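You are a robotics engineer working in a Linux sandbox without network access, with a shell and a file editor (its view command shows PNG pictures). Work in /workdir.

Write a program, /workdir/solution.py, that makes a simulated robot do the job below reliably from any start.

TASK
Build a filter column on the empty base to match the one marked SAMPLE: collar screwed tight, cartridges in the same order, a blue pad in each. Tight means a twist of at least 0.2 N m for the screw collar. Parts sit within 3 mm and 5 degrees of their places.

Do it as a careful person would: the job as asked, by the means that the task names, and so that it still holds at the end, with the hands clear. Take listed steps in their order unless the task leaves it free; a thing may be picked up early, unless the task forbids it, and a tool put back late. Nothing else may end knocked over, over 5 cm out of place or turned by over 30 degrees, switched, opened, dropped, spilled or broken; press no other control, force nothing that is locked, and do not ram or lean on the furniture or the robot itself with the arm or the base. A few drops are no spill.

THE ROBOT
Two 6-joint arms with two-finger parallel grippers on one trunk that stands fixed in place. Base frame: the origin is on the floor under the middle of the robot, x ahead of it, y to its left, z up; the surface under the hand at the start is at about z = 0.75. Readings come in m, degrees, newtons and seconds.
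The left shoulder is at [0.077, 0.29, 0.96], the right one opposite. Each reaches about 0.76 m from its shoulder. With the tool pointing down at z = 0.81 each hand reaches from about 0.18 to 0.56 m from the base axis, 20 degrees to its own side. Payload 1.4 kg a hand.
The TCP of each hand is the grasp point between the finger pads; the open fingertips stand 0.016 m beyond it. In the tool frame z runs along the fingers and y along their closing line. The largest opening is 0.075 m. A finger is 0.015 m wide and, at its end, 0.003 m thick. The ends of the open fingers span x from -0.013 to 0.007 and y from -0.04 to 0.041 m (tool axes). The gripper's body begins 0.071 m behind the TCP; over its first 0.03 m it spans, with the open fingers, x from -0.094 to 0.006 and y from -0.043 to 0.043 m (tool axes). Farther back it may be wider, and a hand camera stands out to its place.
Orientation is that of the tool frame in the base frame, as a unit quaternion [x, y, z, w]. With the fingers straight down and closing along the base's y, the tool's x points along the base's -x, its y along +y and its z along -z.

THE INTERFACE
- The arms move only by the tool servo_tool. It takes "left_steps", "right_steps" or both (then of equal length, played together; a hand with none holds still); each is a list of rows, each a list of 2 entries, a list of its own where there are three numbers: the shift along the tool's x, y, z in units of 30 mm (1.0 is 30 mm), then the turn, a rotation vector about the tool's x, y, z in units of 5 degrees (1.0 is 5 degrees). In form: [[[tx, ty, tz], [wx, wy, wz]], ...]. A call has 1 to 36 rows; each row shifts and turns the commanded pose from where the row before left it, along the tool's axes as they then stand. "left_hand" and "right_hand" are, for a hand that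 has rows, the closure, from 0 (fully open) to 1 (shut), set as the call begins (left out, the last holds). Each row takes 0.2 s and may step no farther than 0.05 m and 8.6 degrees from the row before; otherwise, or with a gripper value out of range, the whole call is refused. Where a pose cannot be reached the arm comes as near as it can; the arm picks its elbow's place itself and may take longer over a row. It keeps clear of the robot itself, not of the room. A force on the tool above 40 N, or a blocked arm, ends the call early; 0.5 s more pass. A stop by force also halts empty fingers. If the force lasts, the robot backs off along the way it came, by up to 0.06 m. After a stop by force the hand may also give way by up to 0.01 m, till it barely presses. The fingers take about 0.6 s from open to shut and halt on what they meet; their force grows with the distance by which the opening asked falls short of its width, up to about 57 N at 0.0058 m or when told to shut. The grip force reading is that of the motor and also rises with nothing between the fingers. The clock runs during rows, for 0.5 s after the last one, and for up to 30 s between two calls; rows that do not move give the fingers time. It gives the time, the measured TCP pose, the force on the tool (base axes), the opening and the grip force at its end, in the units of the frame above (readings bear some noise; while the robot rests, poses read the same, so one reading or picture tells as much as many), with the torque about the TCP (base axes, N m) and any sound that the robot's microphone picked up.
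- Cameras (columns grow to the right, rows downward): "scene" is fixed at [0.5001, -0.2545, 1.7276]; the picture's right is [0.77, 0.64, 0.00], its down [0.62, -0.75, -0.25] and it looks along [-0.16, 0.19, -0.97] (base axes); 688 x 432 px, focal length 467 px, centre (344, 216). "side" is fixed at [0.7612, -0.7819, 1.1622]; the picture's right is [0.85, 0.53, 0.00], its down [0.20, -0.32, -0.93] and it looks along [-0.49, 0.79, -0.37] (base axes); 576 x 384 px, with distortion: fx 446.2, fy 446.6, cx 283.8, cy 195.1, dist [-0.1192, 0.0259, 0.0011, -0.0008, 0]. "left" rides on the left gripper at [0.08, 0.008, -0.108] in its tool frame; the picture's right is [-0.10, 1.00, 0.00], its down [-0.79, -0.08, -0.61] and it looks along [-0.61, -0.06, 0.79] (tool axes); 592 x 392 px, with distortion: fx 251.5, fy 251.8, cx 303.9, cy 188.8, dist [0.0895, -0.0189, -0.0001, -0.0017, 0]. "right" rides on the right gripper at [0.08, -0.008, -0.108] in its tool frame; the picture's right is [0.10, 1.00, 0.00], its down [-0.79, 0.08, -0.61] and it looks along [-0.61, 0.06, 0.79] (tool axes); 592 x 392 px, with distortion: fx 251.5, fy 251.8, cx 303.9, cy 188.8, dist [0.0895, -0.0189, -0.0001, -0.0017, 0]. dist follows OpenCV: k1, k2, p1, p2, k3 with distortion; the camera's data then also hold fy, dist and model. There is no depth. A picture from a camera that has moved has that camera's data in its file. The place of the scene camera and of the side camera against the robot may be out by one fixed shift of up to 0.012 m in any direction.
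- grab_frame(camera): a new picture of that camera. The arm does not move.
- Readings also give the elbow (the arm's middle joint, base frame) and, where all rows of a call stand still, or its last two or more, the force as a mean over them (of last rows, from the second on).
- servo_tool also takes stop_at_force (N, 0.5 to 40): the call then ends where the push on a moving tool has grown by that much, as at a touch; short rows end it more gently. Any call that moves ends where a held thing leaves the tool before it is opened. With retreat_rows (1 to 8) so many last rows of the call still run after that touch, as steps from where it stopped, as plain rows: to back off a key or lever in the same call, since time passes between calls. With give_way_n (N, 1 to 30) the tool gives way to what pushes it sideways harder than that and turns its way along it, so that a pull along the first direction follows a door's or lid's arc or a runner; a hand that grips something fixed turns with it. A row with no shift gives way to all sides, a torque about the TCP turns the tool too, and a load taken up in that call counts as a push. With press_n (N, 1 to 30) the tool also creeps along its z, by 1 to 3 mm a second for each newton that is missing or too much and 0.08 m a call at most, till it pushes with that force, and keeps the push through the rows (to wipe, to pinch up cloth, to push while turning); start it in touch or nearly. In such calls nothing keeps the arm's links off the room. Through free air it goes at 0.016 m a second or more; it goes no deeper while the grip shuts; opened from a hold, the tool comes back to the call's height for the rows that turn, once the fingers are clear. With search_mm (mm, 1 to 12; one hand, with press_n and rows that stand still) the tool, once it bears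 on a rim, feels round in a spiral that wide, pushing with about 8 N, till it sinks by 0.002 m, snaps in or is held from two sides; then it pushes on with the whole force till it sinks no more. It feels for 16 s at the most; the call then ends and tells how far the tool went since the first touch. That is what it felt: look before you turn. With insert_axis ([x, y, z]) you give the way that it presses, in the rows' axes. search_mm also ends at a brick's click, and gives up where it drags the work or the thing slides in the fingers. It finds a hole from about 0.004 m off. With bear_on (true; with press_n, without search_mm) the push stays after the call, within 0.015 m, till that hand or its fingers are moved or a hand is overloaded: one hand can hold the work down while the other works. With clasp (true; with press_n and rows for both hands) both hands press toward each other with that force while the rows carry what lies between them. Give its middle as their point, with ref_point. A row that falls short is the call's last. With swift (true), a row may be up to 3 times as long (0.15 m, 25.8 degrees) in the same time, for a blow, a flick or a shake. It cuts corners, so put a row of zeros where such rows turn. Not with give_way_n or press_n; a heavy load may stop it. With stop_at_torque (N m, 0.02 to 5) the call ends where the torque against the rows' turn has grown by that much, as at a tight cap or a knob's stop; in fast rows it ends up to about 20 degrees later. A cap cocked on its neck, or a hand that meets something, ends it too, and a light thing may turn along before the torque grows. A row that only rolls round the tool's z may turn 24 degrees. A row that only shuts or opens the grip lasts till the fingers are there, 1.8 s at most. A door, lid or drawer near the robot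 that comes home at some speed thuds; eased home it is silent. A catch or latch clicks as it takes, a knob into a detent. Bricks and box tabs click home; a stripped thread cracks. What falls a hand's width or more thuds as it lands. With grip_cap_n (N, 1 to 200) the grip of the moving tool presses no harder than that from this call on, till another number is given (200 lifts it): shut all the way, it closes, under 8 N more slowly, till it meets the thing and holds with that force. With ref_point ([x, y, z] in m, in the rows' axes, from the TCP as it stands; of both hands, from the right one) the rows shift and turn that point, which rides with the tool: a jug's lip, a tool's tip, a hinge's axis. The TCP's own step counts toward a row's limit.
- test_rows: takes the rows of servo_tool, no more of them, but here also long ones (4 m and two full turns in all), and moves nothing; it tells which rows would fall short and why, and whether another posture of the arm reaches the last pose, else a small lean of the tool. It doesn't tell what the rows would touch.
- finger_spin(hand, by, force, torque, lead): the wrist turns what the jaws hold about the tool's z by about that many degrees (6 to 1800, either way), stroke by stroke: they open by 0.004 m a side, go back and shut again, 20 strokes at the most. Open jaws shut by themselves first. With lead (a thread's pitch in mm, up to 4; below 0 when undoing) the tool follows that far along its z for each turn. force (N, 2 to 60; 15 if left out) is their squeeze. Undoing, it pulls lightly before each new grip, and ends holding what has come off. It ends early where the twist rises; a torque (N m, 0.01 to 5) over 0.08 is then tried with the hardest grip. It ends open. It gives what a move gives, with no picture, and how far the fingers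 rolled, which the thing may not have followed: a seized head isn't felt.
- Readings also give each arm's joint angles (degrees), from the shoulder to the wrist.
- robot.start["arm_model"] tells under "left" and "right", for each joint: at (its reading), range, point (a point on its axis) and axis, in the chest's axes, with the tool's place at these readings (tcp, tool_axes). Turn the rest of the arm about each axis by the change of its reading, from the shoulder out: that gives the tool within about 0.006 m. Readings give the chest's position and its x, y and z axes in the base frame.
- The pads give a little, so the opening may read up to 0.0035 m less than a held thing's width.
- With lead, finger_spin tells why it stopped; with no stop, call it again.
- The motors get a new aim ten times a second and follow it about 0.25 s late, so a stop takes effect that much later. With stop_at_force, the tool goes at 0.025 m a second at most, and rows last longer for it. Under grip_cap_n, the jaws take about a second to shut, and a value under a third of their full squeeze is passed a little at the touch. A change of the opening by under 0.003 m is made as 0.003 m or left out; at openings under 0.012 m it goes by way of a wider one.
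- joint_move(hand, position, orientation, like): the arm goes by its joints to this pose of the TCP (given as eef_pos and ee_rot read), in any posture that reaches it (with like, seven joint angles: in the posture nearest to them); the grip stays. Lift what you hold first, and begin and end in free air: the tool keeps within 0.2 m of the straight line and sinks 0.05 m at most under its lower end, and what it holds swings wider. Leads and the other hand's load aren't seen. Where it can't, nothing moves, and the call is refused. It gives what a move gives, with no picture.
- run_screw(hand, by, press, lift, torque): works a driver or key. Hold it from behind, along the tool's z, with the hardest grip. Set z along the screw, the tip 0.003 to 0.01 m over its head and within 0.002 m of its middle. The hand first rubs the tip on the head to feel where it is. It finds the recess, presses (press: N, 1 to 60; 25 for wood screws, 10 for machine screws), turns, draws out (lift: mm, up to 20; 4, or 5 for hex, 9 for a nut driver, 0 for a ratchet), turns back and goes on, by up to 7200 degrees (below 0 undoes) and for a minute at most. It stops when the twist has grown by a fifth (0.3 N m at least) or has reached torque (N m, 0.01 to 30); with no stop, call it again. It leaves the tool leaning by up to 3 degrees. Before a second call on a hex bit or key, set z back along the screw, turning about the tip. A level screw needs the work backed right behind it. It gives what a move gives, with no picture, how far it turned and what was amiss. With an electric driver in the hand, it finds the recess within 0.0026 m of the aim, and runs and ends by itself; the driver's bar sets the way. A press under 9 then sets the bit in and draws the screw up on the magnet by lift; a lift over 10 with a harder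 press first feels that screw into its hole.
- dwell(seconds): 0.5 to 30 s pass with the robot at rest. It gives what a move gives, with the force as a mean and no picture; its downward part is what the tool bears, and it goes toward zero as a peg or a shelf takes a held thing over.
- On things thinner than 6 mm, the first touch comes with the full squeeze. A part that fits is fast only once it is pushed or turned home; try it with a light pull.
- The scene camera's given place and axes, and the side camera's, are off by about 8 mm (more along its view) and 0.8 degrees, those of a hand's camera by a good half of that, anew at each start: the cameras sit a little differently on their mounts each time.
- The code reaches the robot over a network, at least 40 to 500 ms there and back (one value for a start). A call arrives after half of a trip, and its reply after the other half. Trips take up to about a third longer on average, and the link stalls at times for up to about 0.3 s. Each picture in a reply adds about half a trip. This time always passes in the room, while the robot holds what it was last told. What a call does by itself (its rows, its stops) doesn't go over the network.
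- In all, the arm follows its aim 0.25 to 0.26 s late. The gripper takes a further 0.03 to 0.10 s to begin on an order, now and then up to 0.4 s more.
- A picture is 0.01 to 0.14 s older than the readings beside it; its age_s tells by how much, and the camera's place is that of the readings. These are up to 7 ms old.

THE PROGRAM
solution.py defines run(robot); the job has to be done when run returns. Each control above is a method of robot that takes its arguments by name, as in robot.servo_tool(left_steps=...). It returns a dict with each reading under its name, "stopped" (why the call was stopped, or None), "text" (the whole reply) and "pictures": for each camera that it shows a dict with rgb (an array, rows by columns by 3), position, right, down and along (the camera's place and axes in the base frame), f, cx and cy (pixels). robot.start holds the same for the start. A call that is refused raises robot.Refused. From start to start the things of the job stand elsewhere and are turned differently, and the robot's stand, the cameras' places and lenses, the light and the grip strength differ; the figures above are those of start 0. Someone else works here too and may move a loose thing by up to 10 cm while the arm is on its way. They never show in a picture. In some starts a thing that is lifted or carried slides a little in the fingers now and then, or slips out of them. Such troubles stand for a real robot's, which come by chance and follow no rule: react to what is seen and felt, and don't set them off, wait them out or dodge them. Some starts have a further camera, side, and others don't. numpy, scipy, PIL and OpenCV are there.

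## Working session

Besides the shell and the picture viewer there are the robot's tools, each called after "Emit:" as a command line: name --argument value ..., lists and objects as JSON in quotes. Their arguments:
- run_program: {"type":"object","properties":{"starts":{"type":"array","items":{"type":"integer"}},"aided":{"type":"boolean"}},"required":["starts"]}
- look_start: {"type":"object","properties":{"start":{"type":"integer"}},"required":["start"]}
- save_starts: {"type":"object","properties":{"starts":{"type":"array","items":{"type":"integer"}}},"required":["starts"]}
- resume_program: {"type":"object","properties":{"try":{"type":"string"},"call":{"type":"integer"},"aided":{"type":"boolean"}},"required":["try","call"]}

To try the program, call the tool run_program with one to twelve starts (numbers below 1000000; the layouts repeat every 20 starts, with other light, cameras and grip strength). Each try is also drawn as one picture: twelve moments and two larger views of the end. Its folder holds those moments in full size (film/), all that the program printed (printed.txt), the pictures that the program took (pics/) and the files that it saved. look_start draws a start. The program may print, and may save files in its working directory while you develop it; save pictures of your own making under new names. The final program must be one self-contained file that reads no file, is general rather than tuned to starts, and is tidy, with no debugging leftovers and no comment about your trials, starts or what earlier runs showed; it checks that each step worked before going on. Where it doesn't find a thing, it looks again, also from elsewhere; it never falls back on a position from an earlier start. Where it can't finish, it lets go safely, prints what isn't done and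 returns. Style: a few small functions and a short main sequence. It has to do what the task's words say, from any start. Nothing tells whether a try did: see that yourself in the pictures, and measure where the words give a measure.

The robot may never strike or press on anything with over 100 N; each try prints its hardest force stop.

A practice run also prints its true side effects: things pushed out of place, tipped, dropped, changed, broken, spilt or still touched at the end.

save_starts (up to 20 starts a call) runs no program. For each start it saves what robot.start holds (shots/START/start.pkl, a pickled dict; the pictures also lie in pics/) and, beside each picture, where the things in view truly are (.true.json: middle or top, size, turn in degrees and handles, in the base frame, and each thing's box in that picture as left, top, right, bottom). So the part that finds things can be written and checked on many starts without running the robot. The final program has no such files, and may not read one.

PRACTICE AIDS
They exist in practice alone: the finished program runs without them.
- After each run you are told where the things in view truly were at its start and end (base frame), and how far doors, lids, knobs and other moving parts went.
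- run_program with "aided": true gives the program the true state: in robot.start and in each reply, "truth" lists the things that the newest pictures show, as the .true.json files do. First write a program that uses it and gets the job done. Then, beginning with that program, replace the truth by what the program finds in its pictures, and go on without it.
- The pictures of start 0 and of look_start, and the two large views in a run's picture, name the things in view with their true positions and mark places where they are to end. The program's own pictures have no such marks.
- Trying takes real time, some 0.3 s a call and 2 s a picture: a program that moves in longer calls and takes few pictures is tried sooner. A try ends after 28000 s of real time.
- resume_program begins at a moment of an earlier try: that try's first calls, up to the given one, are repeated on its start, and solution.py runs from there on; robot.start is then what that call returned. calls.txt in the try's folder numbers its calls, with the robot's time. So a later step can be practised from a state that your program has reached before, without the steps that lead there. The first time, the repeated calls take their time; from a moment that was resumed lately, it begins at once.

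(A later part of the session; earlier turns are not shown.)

View /tmp/a.png

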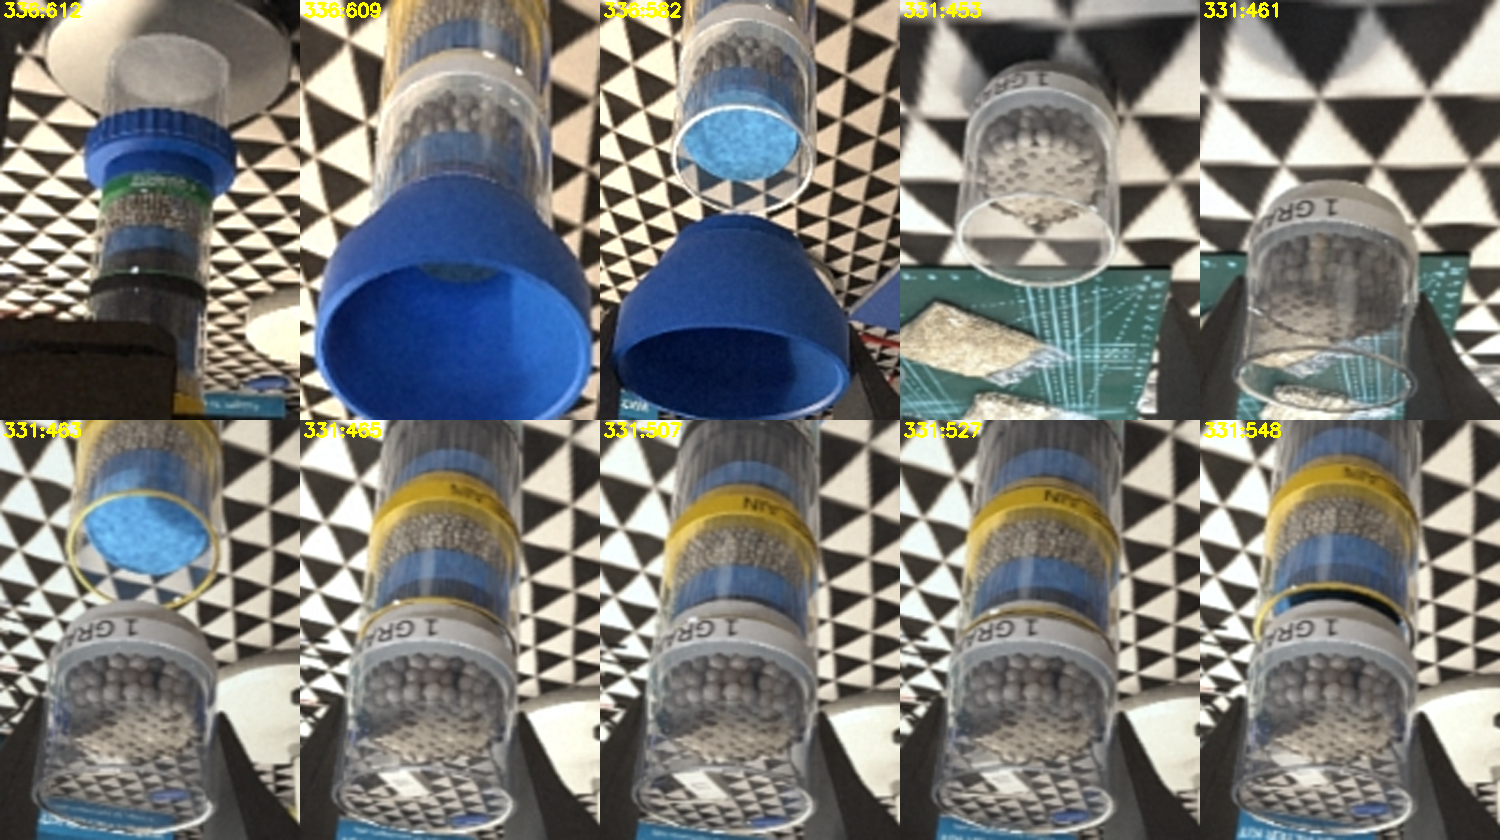

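Emit:
run_program --starts '[340,341,342,343,344,345,346,347,352,354]'

```text
start 340: the program ran to its end; ended at 1084 s after 623 calls; force stops 0; side effects: none; picture: runs/056_start340/film.png
truly, at the start (base frame, m): column base middle [0.541, -0.086, 0.778], turned 68.0 degrees; quartz cartridge middle [0.351, -0.353, 0.772], turned 175.0 degrees; strainer pad middle [0.42, -0.079, 0.754], turned -40.0 degrees; carbon cartridge middle [0.406, -0.158, 0.772], turned -71.0 degrees; strainer pad middle [0.397, 0.012, 0.754], turned -170.0 degrees; porcelain cartridge middle [0.5, -0.211, 0.772], turned 151.0 degrees; strainer pad middle [0.362, 0.249, 0.754], turned -1.0 degrees; granite cartridge middle [0.38, -0.257, 0.772], turned 110.0 degrees; strainer pad middle [0.391, 0.125, 0.754], turned 50.0 degrees; filling hopper middle [0.316, 0.109, 0.769], turned -104.0 degrees; dust cover middle [0.437, -0.379, 0.762], turned 11.0 degrees; screw collar middle [0.322, -0.116, 0.761], turned -96.0 degrees; sample column middle [0.482, 0.254, 0.88], turned -116.0 degrees
truly, at the end (base frame, m): column base middle [0.541, -0.086, 0.778], turned 67.0 degrees; quartz cartridge middle [0.541, -0.086, 0.832], turned -155.0 degrees; strainer pad middle [0.541, -0.086, 0.912], turned -49.0 degrees; carbon cartridge middle [0.541, -0.086, 0.868], turned -71.0 degrees; strainer pad middle [0.54, -0.086, 0.876], turned 170.0 degrees; porcelain cartridge middle [0.542, -0.086, 0.904], turned 162.0 degrees; strainer pad middle [0.542, -0.085, 0.948], turned -19.0 degrees; granite cartridge middle [0.542, -0.086, 0.94], turned 120.0 degrees; strainer pad middle [0.542, -0.086, 0.84], turned 25.0 degrees; filling hopper middle [0.541, -0.086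, 0.973], turned -145.0 degrees; dust cover middle [0.541, -0.086, 0.997], turned 40.0 degrees; screw collar middle [0.541, -0.086, 0.807], turned 67.0 degrees; sample column middle [0.482, 0.254, 0.88], turned -116.0 degrees
truly, parts that move: lamp button slides from 0 (shut) to 3 (open) mm: -0 at the start, -0 to -0 on the way, -0 at the end
The column is built.

start 341: the program ran to its end; ended at 1047 s after 632 calls; force stops 0; side effects: none; picture: runs/056_start341/film.png
truly, at the start (base frame, m): column base middle [0.544, -0.007, 0.778], turned -21.0 degrees; quartz cartridge middle [0.381, -0.208, 0.772], turned 16.0 degrees; strainer pad middle [0.37, 0.269, 0.754], turned 56.0 degrees; carbon cartridge middle [0.45, -0.134, 0.772], turned 141.0 degrees; strainer pad middle [0.363, 0.189, 0.754], turned 164.0 degrees; porcelain cartridge middle [0.467, -0.232, 0.772], turned 120.0 degrees; strainer pad middle [0.602, 0.127, 0.754], turned -16.0 degrees; granite cartridge middle [0.499, -0.325, 0.772], turned 55.0 degrees; strainer pad middle [0.313, 0.114, 0.754], turned 97.0 degrees; filling hopper middle [0.498, 0.152, 0.769], turned -17.0 degrees; dust cover middle [0.358, -0.079, 0.762], turned 7.0 degrees; screw collar middle [0.342, 0.033, 0.761], turned -72.0 degrees; sample column middle [0.468, 0.305, 0.88], turned -89.0 degrees; porcelain sand sachet middle [0.625, -0.289, 0.758]; small bag middle [0.7, -0.167, 0.753], turned -94.0 degrees
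truly, at the end (base frame, m): column base middle [0.544, -0.007, 0.778], turned -22.0 degrees; quartz cartridge middle [0.544, -0.007, 0.832], turned 25.0 degrees; strainer pad middle [0.543, -0.008, 0.948], turned 63.0 degrees; carbon cartridge middle [0.544, -0.007, 0.868], turned 152.0 degrees; strainer pad middle [0.544, -0.008, 0.912], turned 134.0 degrees; porcelain cartridge middle [0.544, -0.008, 0.904], turned 140.0 degrees; strainer pad middle [0.543, -0.008, 0.84], turned -57.0 degrees; granite cartridge middle [0.544, -0.007, 0.94], turned 85.0 degrees; strainer pad middle [0.543, -0.007, 0.876], turned 65.0 degrees; filling hopper middle [0.544, -0.007, 0.973], turned -37.0 degrees; dust cover middle [0.544, -0.007, 0.997], turned -13.0 degrees; screw collar middle [0.544, -0.007, 0.807], turned 94.0 degrees; sample column middle [0.468, 0.305, 0.88], turned -89.0 degrees; foam disc middle [0.633, -0.564, 0.767], turned 83.0 degrees; quartz sand sachet middle [0.641, -0.501, 0.759]; filter tube middle [0.648, -0.566, 0.769], turned 83.0 degrees
truly, parts that move: lamp button slides from 0 (shut) to 3 (open) mm: -0 at the start, -0 to -0 on the way, -0 at the end; lamp head turns from 0 (shut) to 45 (open) degrees: -0 at the start, -0 to -0 on the way, -0 at the end
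Mishap: the pad is not where it was.
The column is built.

start 342: the program ran to its end; ended at 976 s after 603 calls; force stops 0; side effects: none; picture: runs/056_start342/film.png
truly, at the start (base frame, m): column base middle [0.535, -0.132, 0.778], turned 178.0 degrees; quartz cartridge middle [0.377, -0.446, 0.772], turned -68.0 degrees; strainer pad middle [0.369, -0.091, 0.754], turned 136.0 degrees; carbon cartridge middle [0.405, -0.323, 0.772], turned 177.0 degrees; strainer pad middle [0.457, 0.248, 0.754], turned -83.0 degrees; porcelain cartridge middle [0.434, -0.219, 0.772], turned 120.0 degrees; strainer pad middle [0.344, 0.108, 0.754], turned -118.0 degrees; granite cartridge middle [0.458, -0.412, 0.772], turned 170.0 degrees; strainer pad middle [0.349, 0.181, 0.754], turned 101.0 degrees; filling hopper middle [0.406, 0.017, 0.769], turned 76.0 degrees; dust cover middle [0.346, -0.177, 0.762], turned -87.0 degrees; screw collar middle [0.325, -0.005, 0.761], turned -1.0 degrees; sample column middle [0.489, 0.148, 0.88], turned -91.0 degrees; porcelain sand sachet middle [0.625, -0.39, 0.758]
truly, at the end (base frame, m): column base middle [0.535, -0.133, 0.778], turned 178.0 degrees; quartz cartridge middle [0.534, -0.133, 0.832], turned -28.0 degrees; strainer pad middle [0.535, -0.132, 0.876], turned 118.0 degrees; carbon cartridge middle [0.534, -0.132, 0.868], turned -163.0 degrees; strainer pad middle [0.534, -0.134, 0.84], turned -101.0 degrees; porcelain cartridge middle [0.535, -0.132, 0.904], turned 129.0 degrees; strainer pad middle [0.534, -0.131, 0.912], turned -158.0 degrees; granite cartridge middle [0.535, -0.132, 0.94], turned -160.0 degrees; strainer pad middle [0.536, -0.133, 0.948], turned 61.0 degrees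; filling hopper middle [0.535, -0.132, 0.973], turned 55.0 degrees; dust cover middle [0.536, -0.132, 0.997], turned -117.0 degrees; screw collar middle [0.535, -0.133, 0.807], turned 164.0 degrees; sample column middle [0.489, 0.148, 0.88], turned -91.0 degrees; porcelain sand sachet middle [0.625, -0.39, 0.758]
truly, parts that move: lamp button slides from 0 (shut) to 3 (open) mm: -0 at the start, -0 to -0 on the way, -0 at the end; lamp head turns from 0 (shut) to 45 (open) degrees: -0 at the start, -0 to -0 on the way, -0 at the end
The column is built.

start 343: the program ran to its end; ended at 1017 s after 609 calls; force stops 0; side effects: none; picture: runs/056_start343/film.png
truly, at the start (base frame, m): column base middle [0.559, -0.144, 0.778], turned 146.0 degrees; quartz cartridge middle [0.492, -0.408, 0.772], turned 118.0 degrees; strainer pad middle [0.357, 0.081, 0.754], turned 167.0 degrees; carbon cartridge middle [0.497, -0.273, 0.772], turned -48.0 degrees; strainer pad middle [0.351, -0.046, 0.754], turned -105.0 degrees; porcelain cartridge middle [0.374, -0.289, 0.772], turned -84.0 degrees; strainer pad middle [0.417, 0.212, 0.754], turned 157.0 degrees; granite cartridge middle [0.576, -0.267, 0.772], turned 38.0 degrees; strainer pad middle [0.358, 0.231, 0.754], turned 91.0 degrees; filling hopper middle [0.539, -0.005, 0.769], turned -116.0 degrees; dust cover middle [0.391, -0.179, 0.762], turned -28.0 degrees; screw collar middle [0.442, 0.02, 0.761], turned 114.0 degrees; sample column middle [0.514, 0.162, 0.88], turned -87.0 degrees; porcelain sand sachet middle [0.675, -0.39, 0.758]
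truly, at the end (base frame, m): column base middle [0.559, -0.144, 0.778], turned 146.0 degrees; quartz cartridge middle [0.559, -0.144, 0.832], turned 147.0 degrees; strainer pad middle [0.559, -0.144, 0.84], turned 137.0 degrees; carbon cartridge middle [0.559, -0.144, 0.868], turned -28.0 degrees; strainer pad middle [0.559, -0.143, 0.876], turned -125.0 degrees; porcelain cartridge middle [0.559, -0.144, 0.904], turned -64.0 degrees; strainer pad middle [0.558, -0.145, 0.948], turned 118.0 degrees; granite cartridge middle [0.559, -0.144, 0.94], turned 59.0 degrees; strainer pad middle [0.56, -0.144, 0.912], turned 41.0 degrees; filling hopper middle [0.559, -0.144, 0.973], turned -127.0 degrees; dust cover middle [0.56, -0.144, 0.997], turned -28.0 degrees; screw collar middle [0.559, -0.144, 0.807], turned -81.0 degrees; sample column middle [0.514, 0.162, 0.88], turned -87.0 degrees
truly, parts that move: lamp button slides from 0 (shut) to 3 (open) mm: -0 at the start, -0 to -0 on the way, -0 at the end; lamp head turns from 0 (shut) to 45 (open) degrees: -0 at the start, -0 to -0 on the way, -0 at the end
The column is built.

start 344: the program ran to its end; ended at 981 s after 580 calls; force stops 0; side effects: none; picture: runs/056_start344/film.png
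truly, at the start (base frame, m): column base middle [0.531, -0.071, 0.778], turned -105.0 degrees; quartz cartridge middle [0.508, -0.358, 0.772], turned -148.0 degrees; strainer pad middle [0.432, 0.309, 0.754], turned -2.0 degrees; carbon cartridge middle [0.345, -0.202, 0.772], turned 109.0 degrees; strainer pad middle [0.448, 0.201, 0.754], turned 120.0 degrees; porcelain cartridge middle [0.476, -0.238, 0.772], turned 154.0 degrees; strainer pad middle [0.393, 0.373, 0.754], turned 161.0 degrees; granite cartridge middle [0.52, 0.038, 0.772], turned -146.0 degrees; strainer pad middle [0.364, 0.135, 0.754], turned -2.0 degrees; filling hopper middle [0.435, 0.111, 0.769], turned -109.0 degrees; dust cover middle [0.412, -0.005, 0.762], turned -117.0 degrees; screw collar middle [0.403, -0.092, 0.761], turned 85.0 degrees; sample column middle [0.542, 0.221, 0.88], turned -88.0 degrees
truly, at the end (base frame, m): column base middle [0.532, -0.071, 0.778], turned -106.0 degrees; quartz cartridge middle [0.531, -0.071, 0.832], turned -108.0 degrees; strainer pad middle [0.531, -0.07, 0.876], turned -44.0 degrees; carbon cartridge middle [0.532, -0.071, 0.868], turned 118.0 degrees; strainer pad middle [0.532, -0.07, 0.912], turned 90.0 degrees; porcelain cartridge middle [0.532, -0.071, 0.904], turned 175.0 degrees; strainer pad middle [0.532, -0.071, 0.84], turned 107.0 degrees; granite cartridge middle [0.532, -0.071, 0.94], turned -136.0 degrees; strainer pad middle [0.531, -0.072, 0.948], turned 8.0 degrees; filling hopper middle [0.532, -0.071, 0.973], turned -129.0 degrees; dust cover middle [0.532, -0.071, 0.997], turned -127.0 degrees; screw collar middle [0.532, -0.071, 0.807], turned -89.0 degrees; sample column middle [0.542, 0.221, 0.88], turned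 -88.0 degrees
truly, parts that move: lamp button slides from 0 (shut) to 3 (open) mm: -0 at the start, -0 to -0 on the way, -0 at the end; lamp head turns from 0 (shut) to 45 (open) degrees: -0 at the start, -0 to -0 on the way, -0 at the end
The column is built.

start 345: the program ran to its end; ended at 1071 s after 621 calls; force stops 0; side effects: none; picture: runs/056_start345/film.png
truly, at the start (base frame, m): column base middle [0.484, -0.029, 0.778], turned 66.0 degrees; quartz cartridge middle [0.417, -0.22, 0.772], turned -121.0 degrees; strainer pad middle [0.449, 0.127, 0.754], turned 142.0 degrees; carbon cartridge middle [0.396, -0.15, 0.772], turned 175.0 degrees; strainer pad middle [0.366, 0.13, 0.754], turned 121.0 degrees; porcelain cartridge middle [0.479, -0.326, 0.772], turned 33.0 degrees; strainer pad middle [0.57, 0.104, 0.754], turned -117.0 degrees; granite cartridge middle [0.507, -0.182, 0.772], turned -142.0 degrees; strainer pad middle [0.435, 0.266, 0.754], turned -38.0 degrees; filling hopper middle [0.36, -0.029, 0.769], turned 89.0 degrees; dust cover middle [0.587, -0.224, 0.762], turned 107.0 degrees; screw collar middle [0.366, 0.047, 0.761], turned -86.0 degrees; sample column middle [0.545, 0.205, 0.88], turned -90.0 degrees
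truly, at the end (base frame, m): column base middle [0.483, -0.03, 0.778], turned 63.0 degrees; quartz cartridge middle [0.482, -0.031, 0.832], turned -98.0 degrees; strainer pad middle [0.483, -0.031, 0.912], turned 121.0 degrees; carbon cartridge middle [0.482, -0.031, 0.868], turned -175.0 degrees; strainer pad middle [0.483, -0.03, 0.84], turned 102.0 degrees; porcelain cartridge middle [0.483, -0.031, 0.904], turned 64.0 degrees; strainer pad middle [0.482, -0.031, 0.948], turned -177.0 degrees; granite cartridge middle [0.483, -0.031, 0.94], turned -122.0 degrees; strainer pad middle [0.482, -0.031, 0.876], turned -69.0 degrees; filling hopper middle [0.482, -0.031, 0.973], turned 79.0 degrees; dust cover middle [0.483, -0.032, 0.997], turned 127.0 degrees; screw collar middle [0.483, -0.03, 0.807], turned 63.0 degrees; sample column middle [0.545, 0.205, 0.88], turned -90.0 degrees
truly, parts that move: lamp button slides from 0 (shut) to 3 (open) mm: -0 at the start, -0 to -0 on the way, -0 at the end
Mishap: the cartridge is not where it was.
The column is built.

start 346: the program ran to its end; ended at 1089 s after 659 calls; force stops 0; side effects: none; picture: runs/056_start346/film.png
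truly, at the start (base frame, m): column base middle [0.546, -0.052, 0.778], turned -3.0 degrees; quartz cartridge middle [0.379, -0.297, 0.772], turned -65.0 degrees; strainer pad middle [0.376, 0.32, 0.754], turned 32.0 degrees; carbon cartridge middle [0.475, -0.259, 0.772], turned 143.0 degrees; strainer pad middle [0.644, 0.106, 0.754], turned 175.0 degrees; porcelain cartridge middle [0.435, -0.162, 0.772], turned -9.0 degrees; strainer pad middle [0.376, 0.082, 0.754], turned 47.0 degrees; granite cartridge middle [0.527, -0.153, 0.772], turned -20.0 degrees; strainer pad middle [0.459, 0.16, 0.754], turned -15.0 degrees; filling hopper middle [0.559, 0.085, 0.769], turned 24.0 degrees; dust cover middle [0.368, -0.051, 0.762], turned -101.0 degrees; screw collar middle [0.455, 0.061, 0.761], turned -74.0 degrees; sample column middle [0.485, 0.282, 0.88], turned -82.0 degrees
truly, at the end (base frame, m): column base middle [0.546, -0.052, 0.778], turned -4.0 degrees; quartz cartridge middle [0.545, -0.052, 0.832], turned -35.0 degrees; strainer pad middle [0.546, -0.052, 0.876], turned 18.0 degrees; carbon cartridge middle [0.546, -0.052, 0.868], turned 162.0 degrees; strainer pad middle [0.545, -0.052, 0.84], turned 146.0 degrees; porcelain cartridge middle [0.545, -0.053, 0.904], turned 0.0 degrees; strainer pad middle [0.545, -0.053, 0.912], turned 25.0 degrees; granite cartridge middle [0.545, -0.052, 0.94], turned -30.0 degrees; strainer pad middle [0.546, -0.053, 0.948], turned -35.0 degrees; filling hopper middle [0.545, -0.052, 0.973], turned 15.0 degrees; dust cover middle [0.546, -0.052, 0.997], turned -111.0 degrees; screw collar middle [0.546, -0.052, 0.807], turned 102.0 degrees; sample column middle [0.485, 0.282, 0.88], turned -82.0 degrees
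truly, parts that move: lamp button slides from 0 (shut) to 3 (open) mm: -0 at the start, -0 to -0 on the way, -0 at the end; lamp head turns from 0 (shut) to 45 (open) degrees: -0 at the start, -0 to -0 on the way, -0 at the end
Mishap: the left arm was stopped: stopped in row 12 (left hand): the held thing left the tool; the commanded pose is now the measured one.
The column is built.

start 347: the program ran to its end; ended at 1065 s after 610 calls; force stops 0; side effects: none; picture: runs/056_start347/film.png
truly, at the start (base frame, m): column base middle [0.527, -0.135, 0.778], turned -167.0 degrees; quartz cartridge middle [0.423, -0.24, 0.772], turned -174.0 degrees; strainer pad middle [0.4, 0.001, 0.754], turned 75.0 degrees; carbon cartridge middle [0.365, -0.331, 0.772], turned 15.0 degrees; strainer pad middle [0.645, 0.042, 0.754], turned -161.0 degrees; porcelain cartridge middle [0.507, -0.243, 0.772], turned -173.0 degrees; strainer pad middle [0.38, 0.201, 0.754], turned -139.0 degrees; granite cartridge middle [0.406, -0.442, 0.772], turned -75.0 degrees; strainer pad middle [0.384, 0.118, 0.754], turned -98.0 degrees; filling hopper middle [0.537, 0.001, 0.769], turned -4.0 degrees; dust cover middle [0.458, -0.337, 0.762], turned 22.0 degrees; screw collar middle [0.396, -0.137, 0.761], turned -45.0 degrees; sample column middle [0.545, 0.105, 0.88], turned -90.0 degrees
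truly, at the end (base frame, m): column base middle [0.525, -0.137, 0.778], turned -172.0 degrees; quartz cartridge middle [0.525, -0.138, 0.832], turned -174.0 degrees; strainer pad middle [0.525, -0.138, 0.84], turned 54.0 degrees; carbon cartridge middle [0.524, -0.138, 0.868], turned 45.0 degrees; strainer pad middle [0.524, -0.136, 0.948], turned 138.0 degrees; porcelain cartridge middle [0.524, -0.137, 0.904], turned -146.0 degrees; strainer pad middle [0.525, -0.137, 0.912], turned -179.0 degrees; granite cartridge middle [0.525, -0.137, 0.94], turned -35.0 degrees; strainer pad middle [0.525, -0.138, 0.876], turned -127.0 degrees; filling hopper middle [0.525, -0.137, 0.973], turned -35.0 degrees; dust cover middle [0.525, -0.136, 0.997], turned 52.0 degrees; screw collar middle [0.525, -0.137, 0.807], turned 125.0 degrees
truly, parts that move: lamp button slides from 0 (shut) to 3 (open) mm: -0 at the start, -0 to -0 on the way, -0 at the end
Mishap: the cartridge is not where it was.
The column is built.

start 352: the program ran to its end; ended at 1195 s after 639 calls; force stops 0; side effects: none; picture: runs/056_start352/film.png
truly, at the start (base frame, m): column base middle [0.589, -0.092, 0.778], turned -69.0 degrees; quartz cartridge middle [0.377, -0.324, 0.772], turned -178.0 degrees; strainer pad middle [0.495, 0.054, 0.754], turned 20.0 degrees; carbon cartridge middle [0.38, -0.221, 0.772], turned 102.0 degrees; strainer pad middle [0.362, 0.341, 0.754], turned -33.0 degrees; porcelain cartridge middle [0.524, -0.227, 0.772], turned 128.0 degrees; strainer pad middle [0.568, 0.129, 0.754], turned 63.0 degrees; granite cartridge middle [0.449, -0.16, 0.772], turned -116.0 degrees; strainer pad middle [0.374, 0.279, 0.754], turned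 -17.0 degrees; filling hopper middle [0.484, 0.138, 0.769], turned -104.0 degrees; dust cover middle [0.455, -0.061, 0.762], turned 5.0 degrees; screw collar middle [0.381, 0.052, 0.761], turned 69.0 degrees; sample column middle [0.488, 0.272, 0.88], turned -70.0 degrees
truly, at the end (base frame, m): column base middle [0.588, -0.091, 0.778], turned -68.0 degrees; quartz cartridge middle [0.588, -0.091, 0.832], turned -158.0 degrees; strainer pad middle [0.587, -0.091, 0.876], turned 0.0 degrees; carbon cartridge middle [0.587, -0.092, 0.868], turned 112.0 degrees; strainer pad middle [0.587, -0.092, 0.84], turned -73.0 degrees; porcelain cartridge middle [0.587, -0.091, 0.904], turned 136.0 degrees; strainer pad middle [0.586, -0.093, 0.948], turned 20.0 degrees; granite cartridge middle [0.587, -0.092, 0.94], turned -115.0 degrees; strainer pad middle [0.587, -0.09, 0.912], turned -59.0 degrees; filling hopper middle [0.587, -0.091, 0.973], turned -135.0 degrees; dust cover middle [0.588, -0.091, 0.997], turned -5.0 degrees; screw collar middle [0.588, -0.091, 0.807], turned -141.0 degrees; sample column middle [0.488, 0.272, 0.88], turned -70.0 degrees
truly, parts that move: lamp button slides from 0 (shut) to 3 (open) mm: -0 at the start, -0 to -0 on the way, -0 at the end; lamp head turns from 0 (shut) to 45 (open) degrees: -0 at the start, -0 to -0 on the way, -0 at the end
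The column is built.

start 354: the program ran to its end; ended at 1081 s after 616 calls; force stops 0; side effects: none; picture: runs/056_start354/film.png
truly, at the start (base frame, m): column base middle [0.587, 0.05, 0.778], turned 71.0 degrees; quartz cartridge middle [0.414, -0.195, 0.772], turned 172.0 degrees; strainer pad middle [0.466, 0.144, 0.754], turned 51.0 degrees; carbon cartridge middle [0.424, -0.086, 0.772], turned 143.0 degrees; strainer pad middle [0.411, 0.296, 0.754], turned 88.0 degrees; porcelain cartridge middle [0.522, -0.112, 0.772], turned 94.0 degrees; strainer pad middle [0.387, 0.085, 0.754], turned -126.0 degrees; granite cartridge middle [0.496, -0.292, 0.772], turned 13.0 degrees; strainer pad middle [0.416, 0.222, 0.754], turned -69.0 degrees; filling hopper middle [0.572, 0.183, 0.769], turned 159.0 degrees; dust cover middle [0.527, -0.182, 0.762], turned 86.0 degrees; screw collar middle [0.448, 0.012, 0.761], turned -7.0 degrees; sample column middle [0.543, 0.302, 0.88], turned -92.0 degrees
truly, at the end (base frame, m): column base middle [0.588, 0.049, 0.778], turned 70.0 degrees; quartz cartridge middle [0.588, 0.049, 0.832], turned -178.0 degrees; strainer pad middle [0.586, 0.049, 0.912], turned 43.0 degrees; carbon cartridge middle [0.587, 0.049, 0.868], turned 142.0 degrees; strainer pad middle [0.586, 0.048, 0.876], turned 57.0 degrees; porcelain cartridge middle [0.587, 0.048, 0.904], turned 73.0 degrees; strainer pad middle [0.587, 0.048, 0.948], turned -134.0 degrees; granite cartridge middle [0.586, 0.048, 0.94], turned 43.0 degrees; strainer pad middle [0.588, 0.049, 0.84], turned -91.0 degrees; filling hopper middle [0.587, 0.048, 0.973], turned 129.0 degrees; dust cover middle [0.587, 0.048, 0.997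], turned 106.0 degrees; screw collar middle [0.588, 0.049, 0.807], turned 168.0 degrees; sample column middle [0.543, 0.302, 0.88], turned -92.0 degrees
truly, parts that move: lamp button slides from 0 (shut) to 3 (open) mm: -0 at the start, -0 to -0 on the way, -0 at the end; lamp head turns from 0 (shut) to 45 (open) degrees: -0 at the start, -0 to -0 on the way, -0 at the end
The column is built.
```

```bash
cd /workdir; cmp solution.py dev/tidy055.py && cmp solution.py runs/056_start346/solution.py && cmp solution.py runs/055_start328/solution.py && echo same; grep -n "#" solution.py | cut -c1-150; tail -24 solution.py; cd dev; python - <<'P'
import glob,cv2,numpy as np,os
f=sorted(glob.glob('/workdir/runs/056_start346/pics/*.png'),key=lambda p:int(os.path.basename(p)[:3]))
s=[i for i,p in enumerate(f) if 'scene' in p]; print([os.path.basename(f[i]) for i in s])
i=s[-1]; ims=[]
for p in f[i-2:i+1]:
    im=cv2.resize(cv2.imread(p),(592,392)); cv2.putText(im,os.path.basename(p),(5,20),0,.6,(0,255,255),2); ims.append(im)
cv2.imwrite('/tmp/a.png',np.hstack(ims))
P
```

```text
same
28:# ---------------------------------------------------------------- geometry
86:# ---------------------------------------------------------------- pictures
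225:        arm = np.r_[np.radians([0.6, 0.8, 0.8, 2.5, 2.5, 2.5]),            # joint zeros
226:                    [0.002] * 3, np.radians([1.0, 1.0, 0.3]),               # the arm's foot
227:                    np.radians([0.0, 0.1, 0.1, 0.5, 0.5, 0.5]) + 1e-6,      # sag for each N m
228:                    np.radians([0.15] * 6),                                 # play
229:                    [0.004] * 3, np.radians([0.5] * 3)]                     # camera mount
299:# ---------------------------------------------------------------- arms
326:    # kinematics
354:    # the calibrated model
424:    # the controls
607:# ---------------------------------------------------------------- the round parts
748:# ---------------------------------------------------------------- finding things
870:# ---------------------------------------------------------------- keeping clear
875:# Points on the hand camera's line of sight to the fingertips, in the tool frame.
971:# ---------------------------------------------------------------- choosing how to stand the hand
1038:# ---------------------------------------------------------------- the work place
1041:# Places (yaw, pitch, x, y, z) from which the right hand looks over the table; the left hand's are mirrored.
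1206:# ---------------------------------------------------------------- taking and setting down
1431:# ---------------------------------------------------------------- building
1433:# For successive tries: how far ahead of the mouth to aim, and how far from it toward the base's axis at the most.
1666:# ---------------------------------------------------------------- the job
                free_hands(bench)
                bench.search()
            return step(bench, *arguments)
        except (Trouble, ValueError) as trouble:
            print(f"Mishap: {trouble}.")
    raise Failure("there were too many mishaps")


def run(robot):
    bench, steps = Bench(robot), [("the whole column",)]
    try:
        persist(bench, Bench.survey)
        steps = [("setting the collar", add, COLLAR), ("tightening the collar", tighten)]
        for colour in persist(bench, read_sample):
            steps += [(f"the {colour} cartridge", add, CARTRIDGE, colour), ("its pad", add, PAD)]
        steps += [("the hopper", add, HOPPER), ("the cover", add, COVER)]
        while steps:
            persist(bench, *steps[0][1:])
            steps.pop(0)
        print("The column is built.")
    except Failure as failure:
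        print(f"Stopped, because {failure}. Not done: {', '.join(step[0] for step in steps)}.")
    with suppress(Failure):
        persist(bench, withdraw)
['000_scene.png', '007_scene.png', '312_scene.png']
```

View /tmp/a.png

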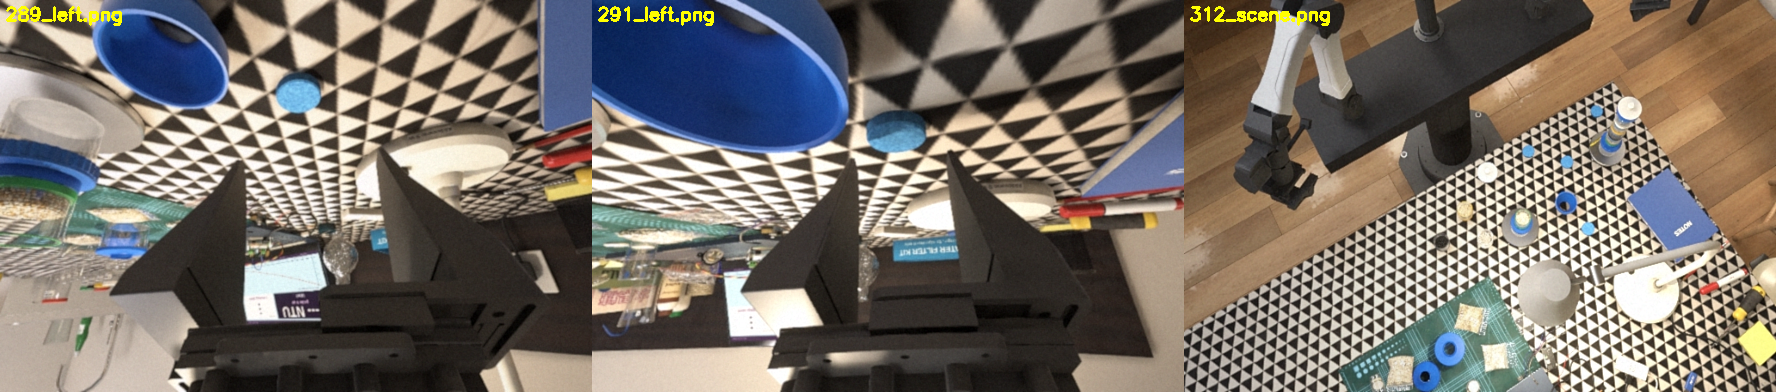

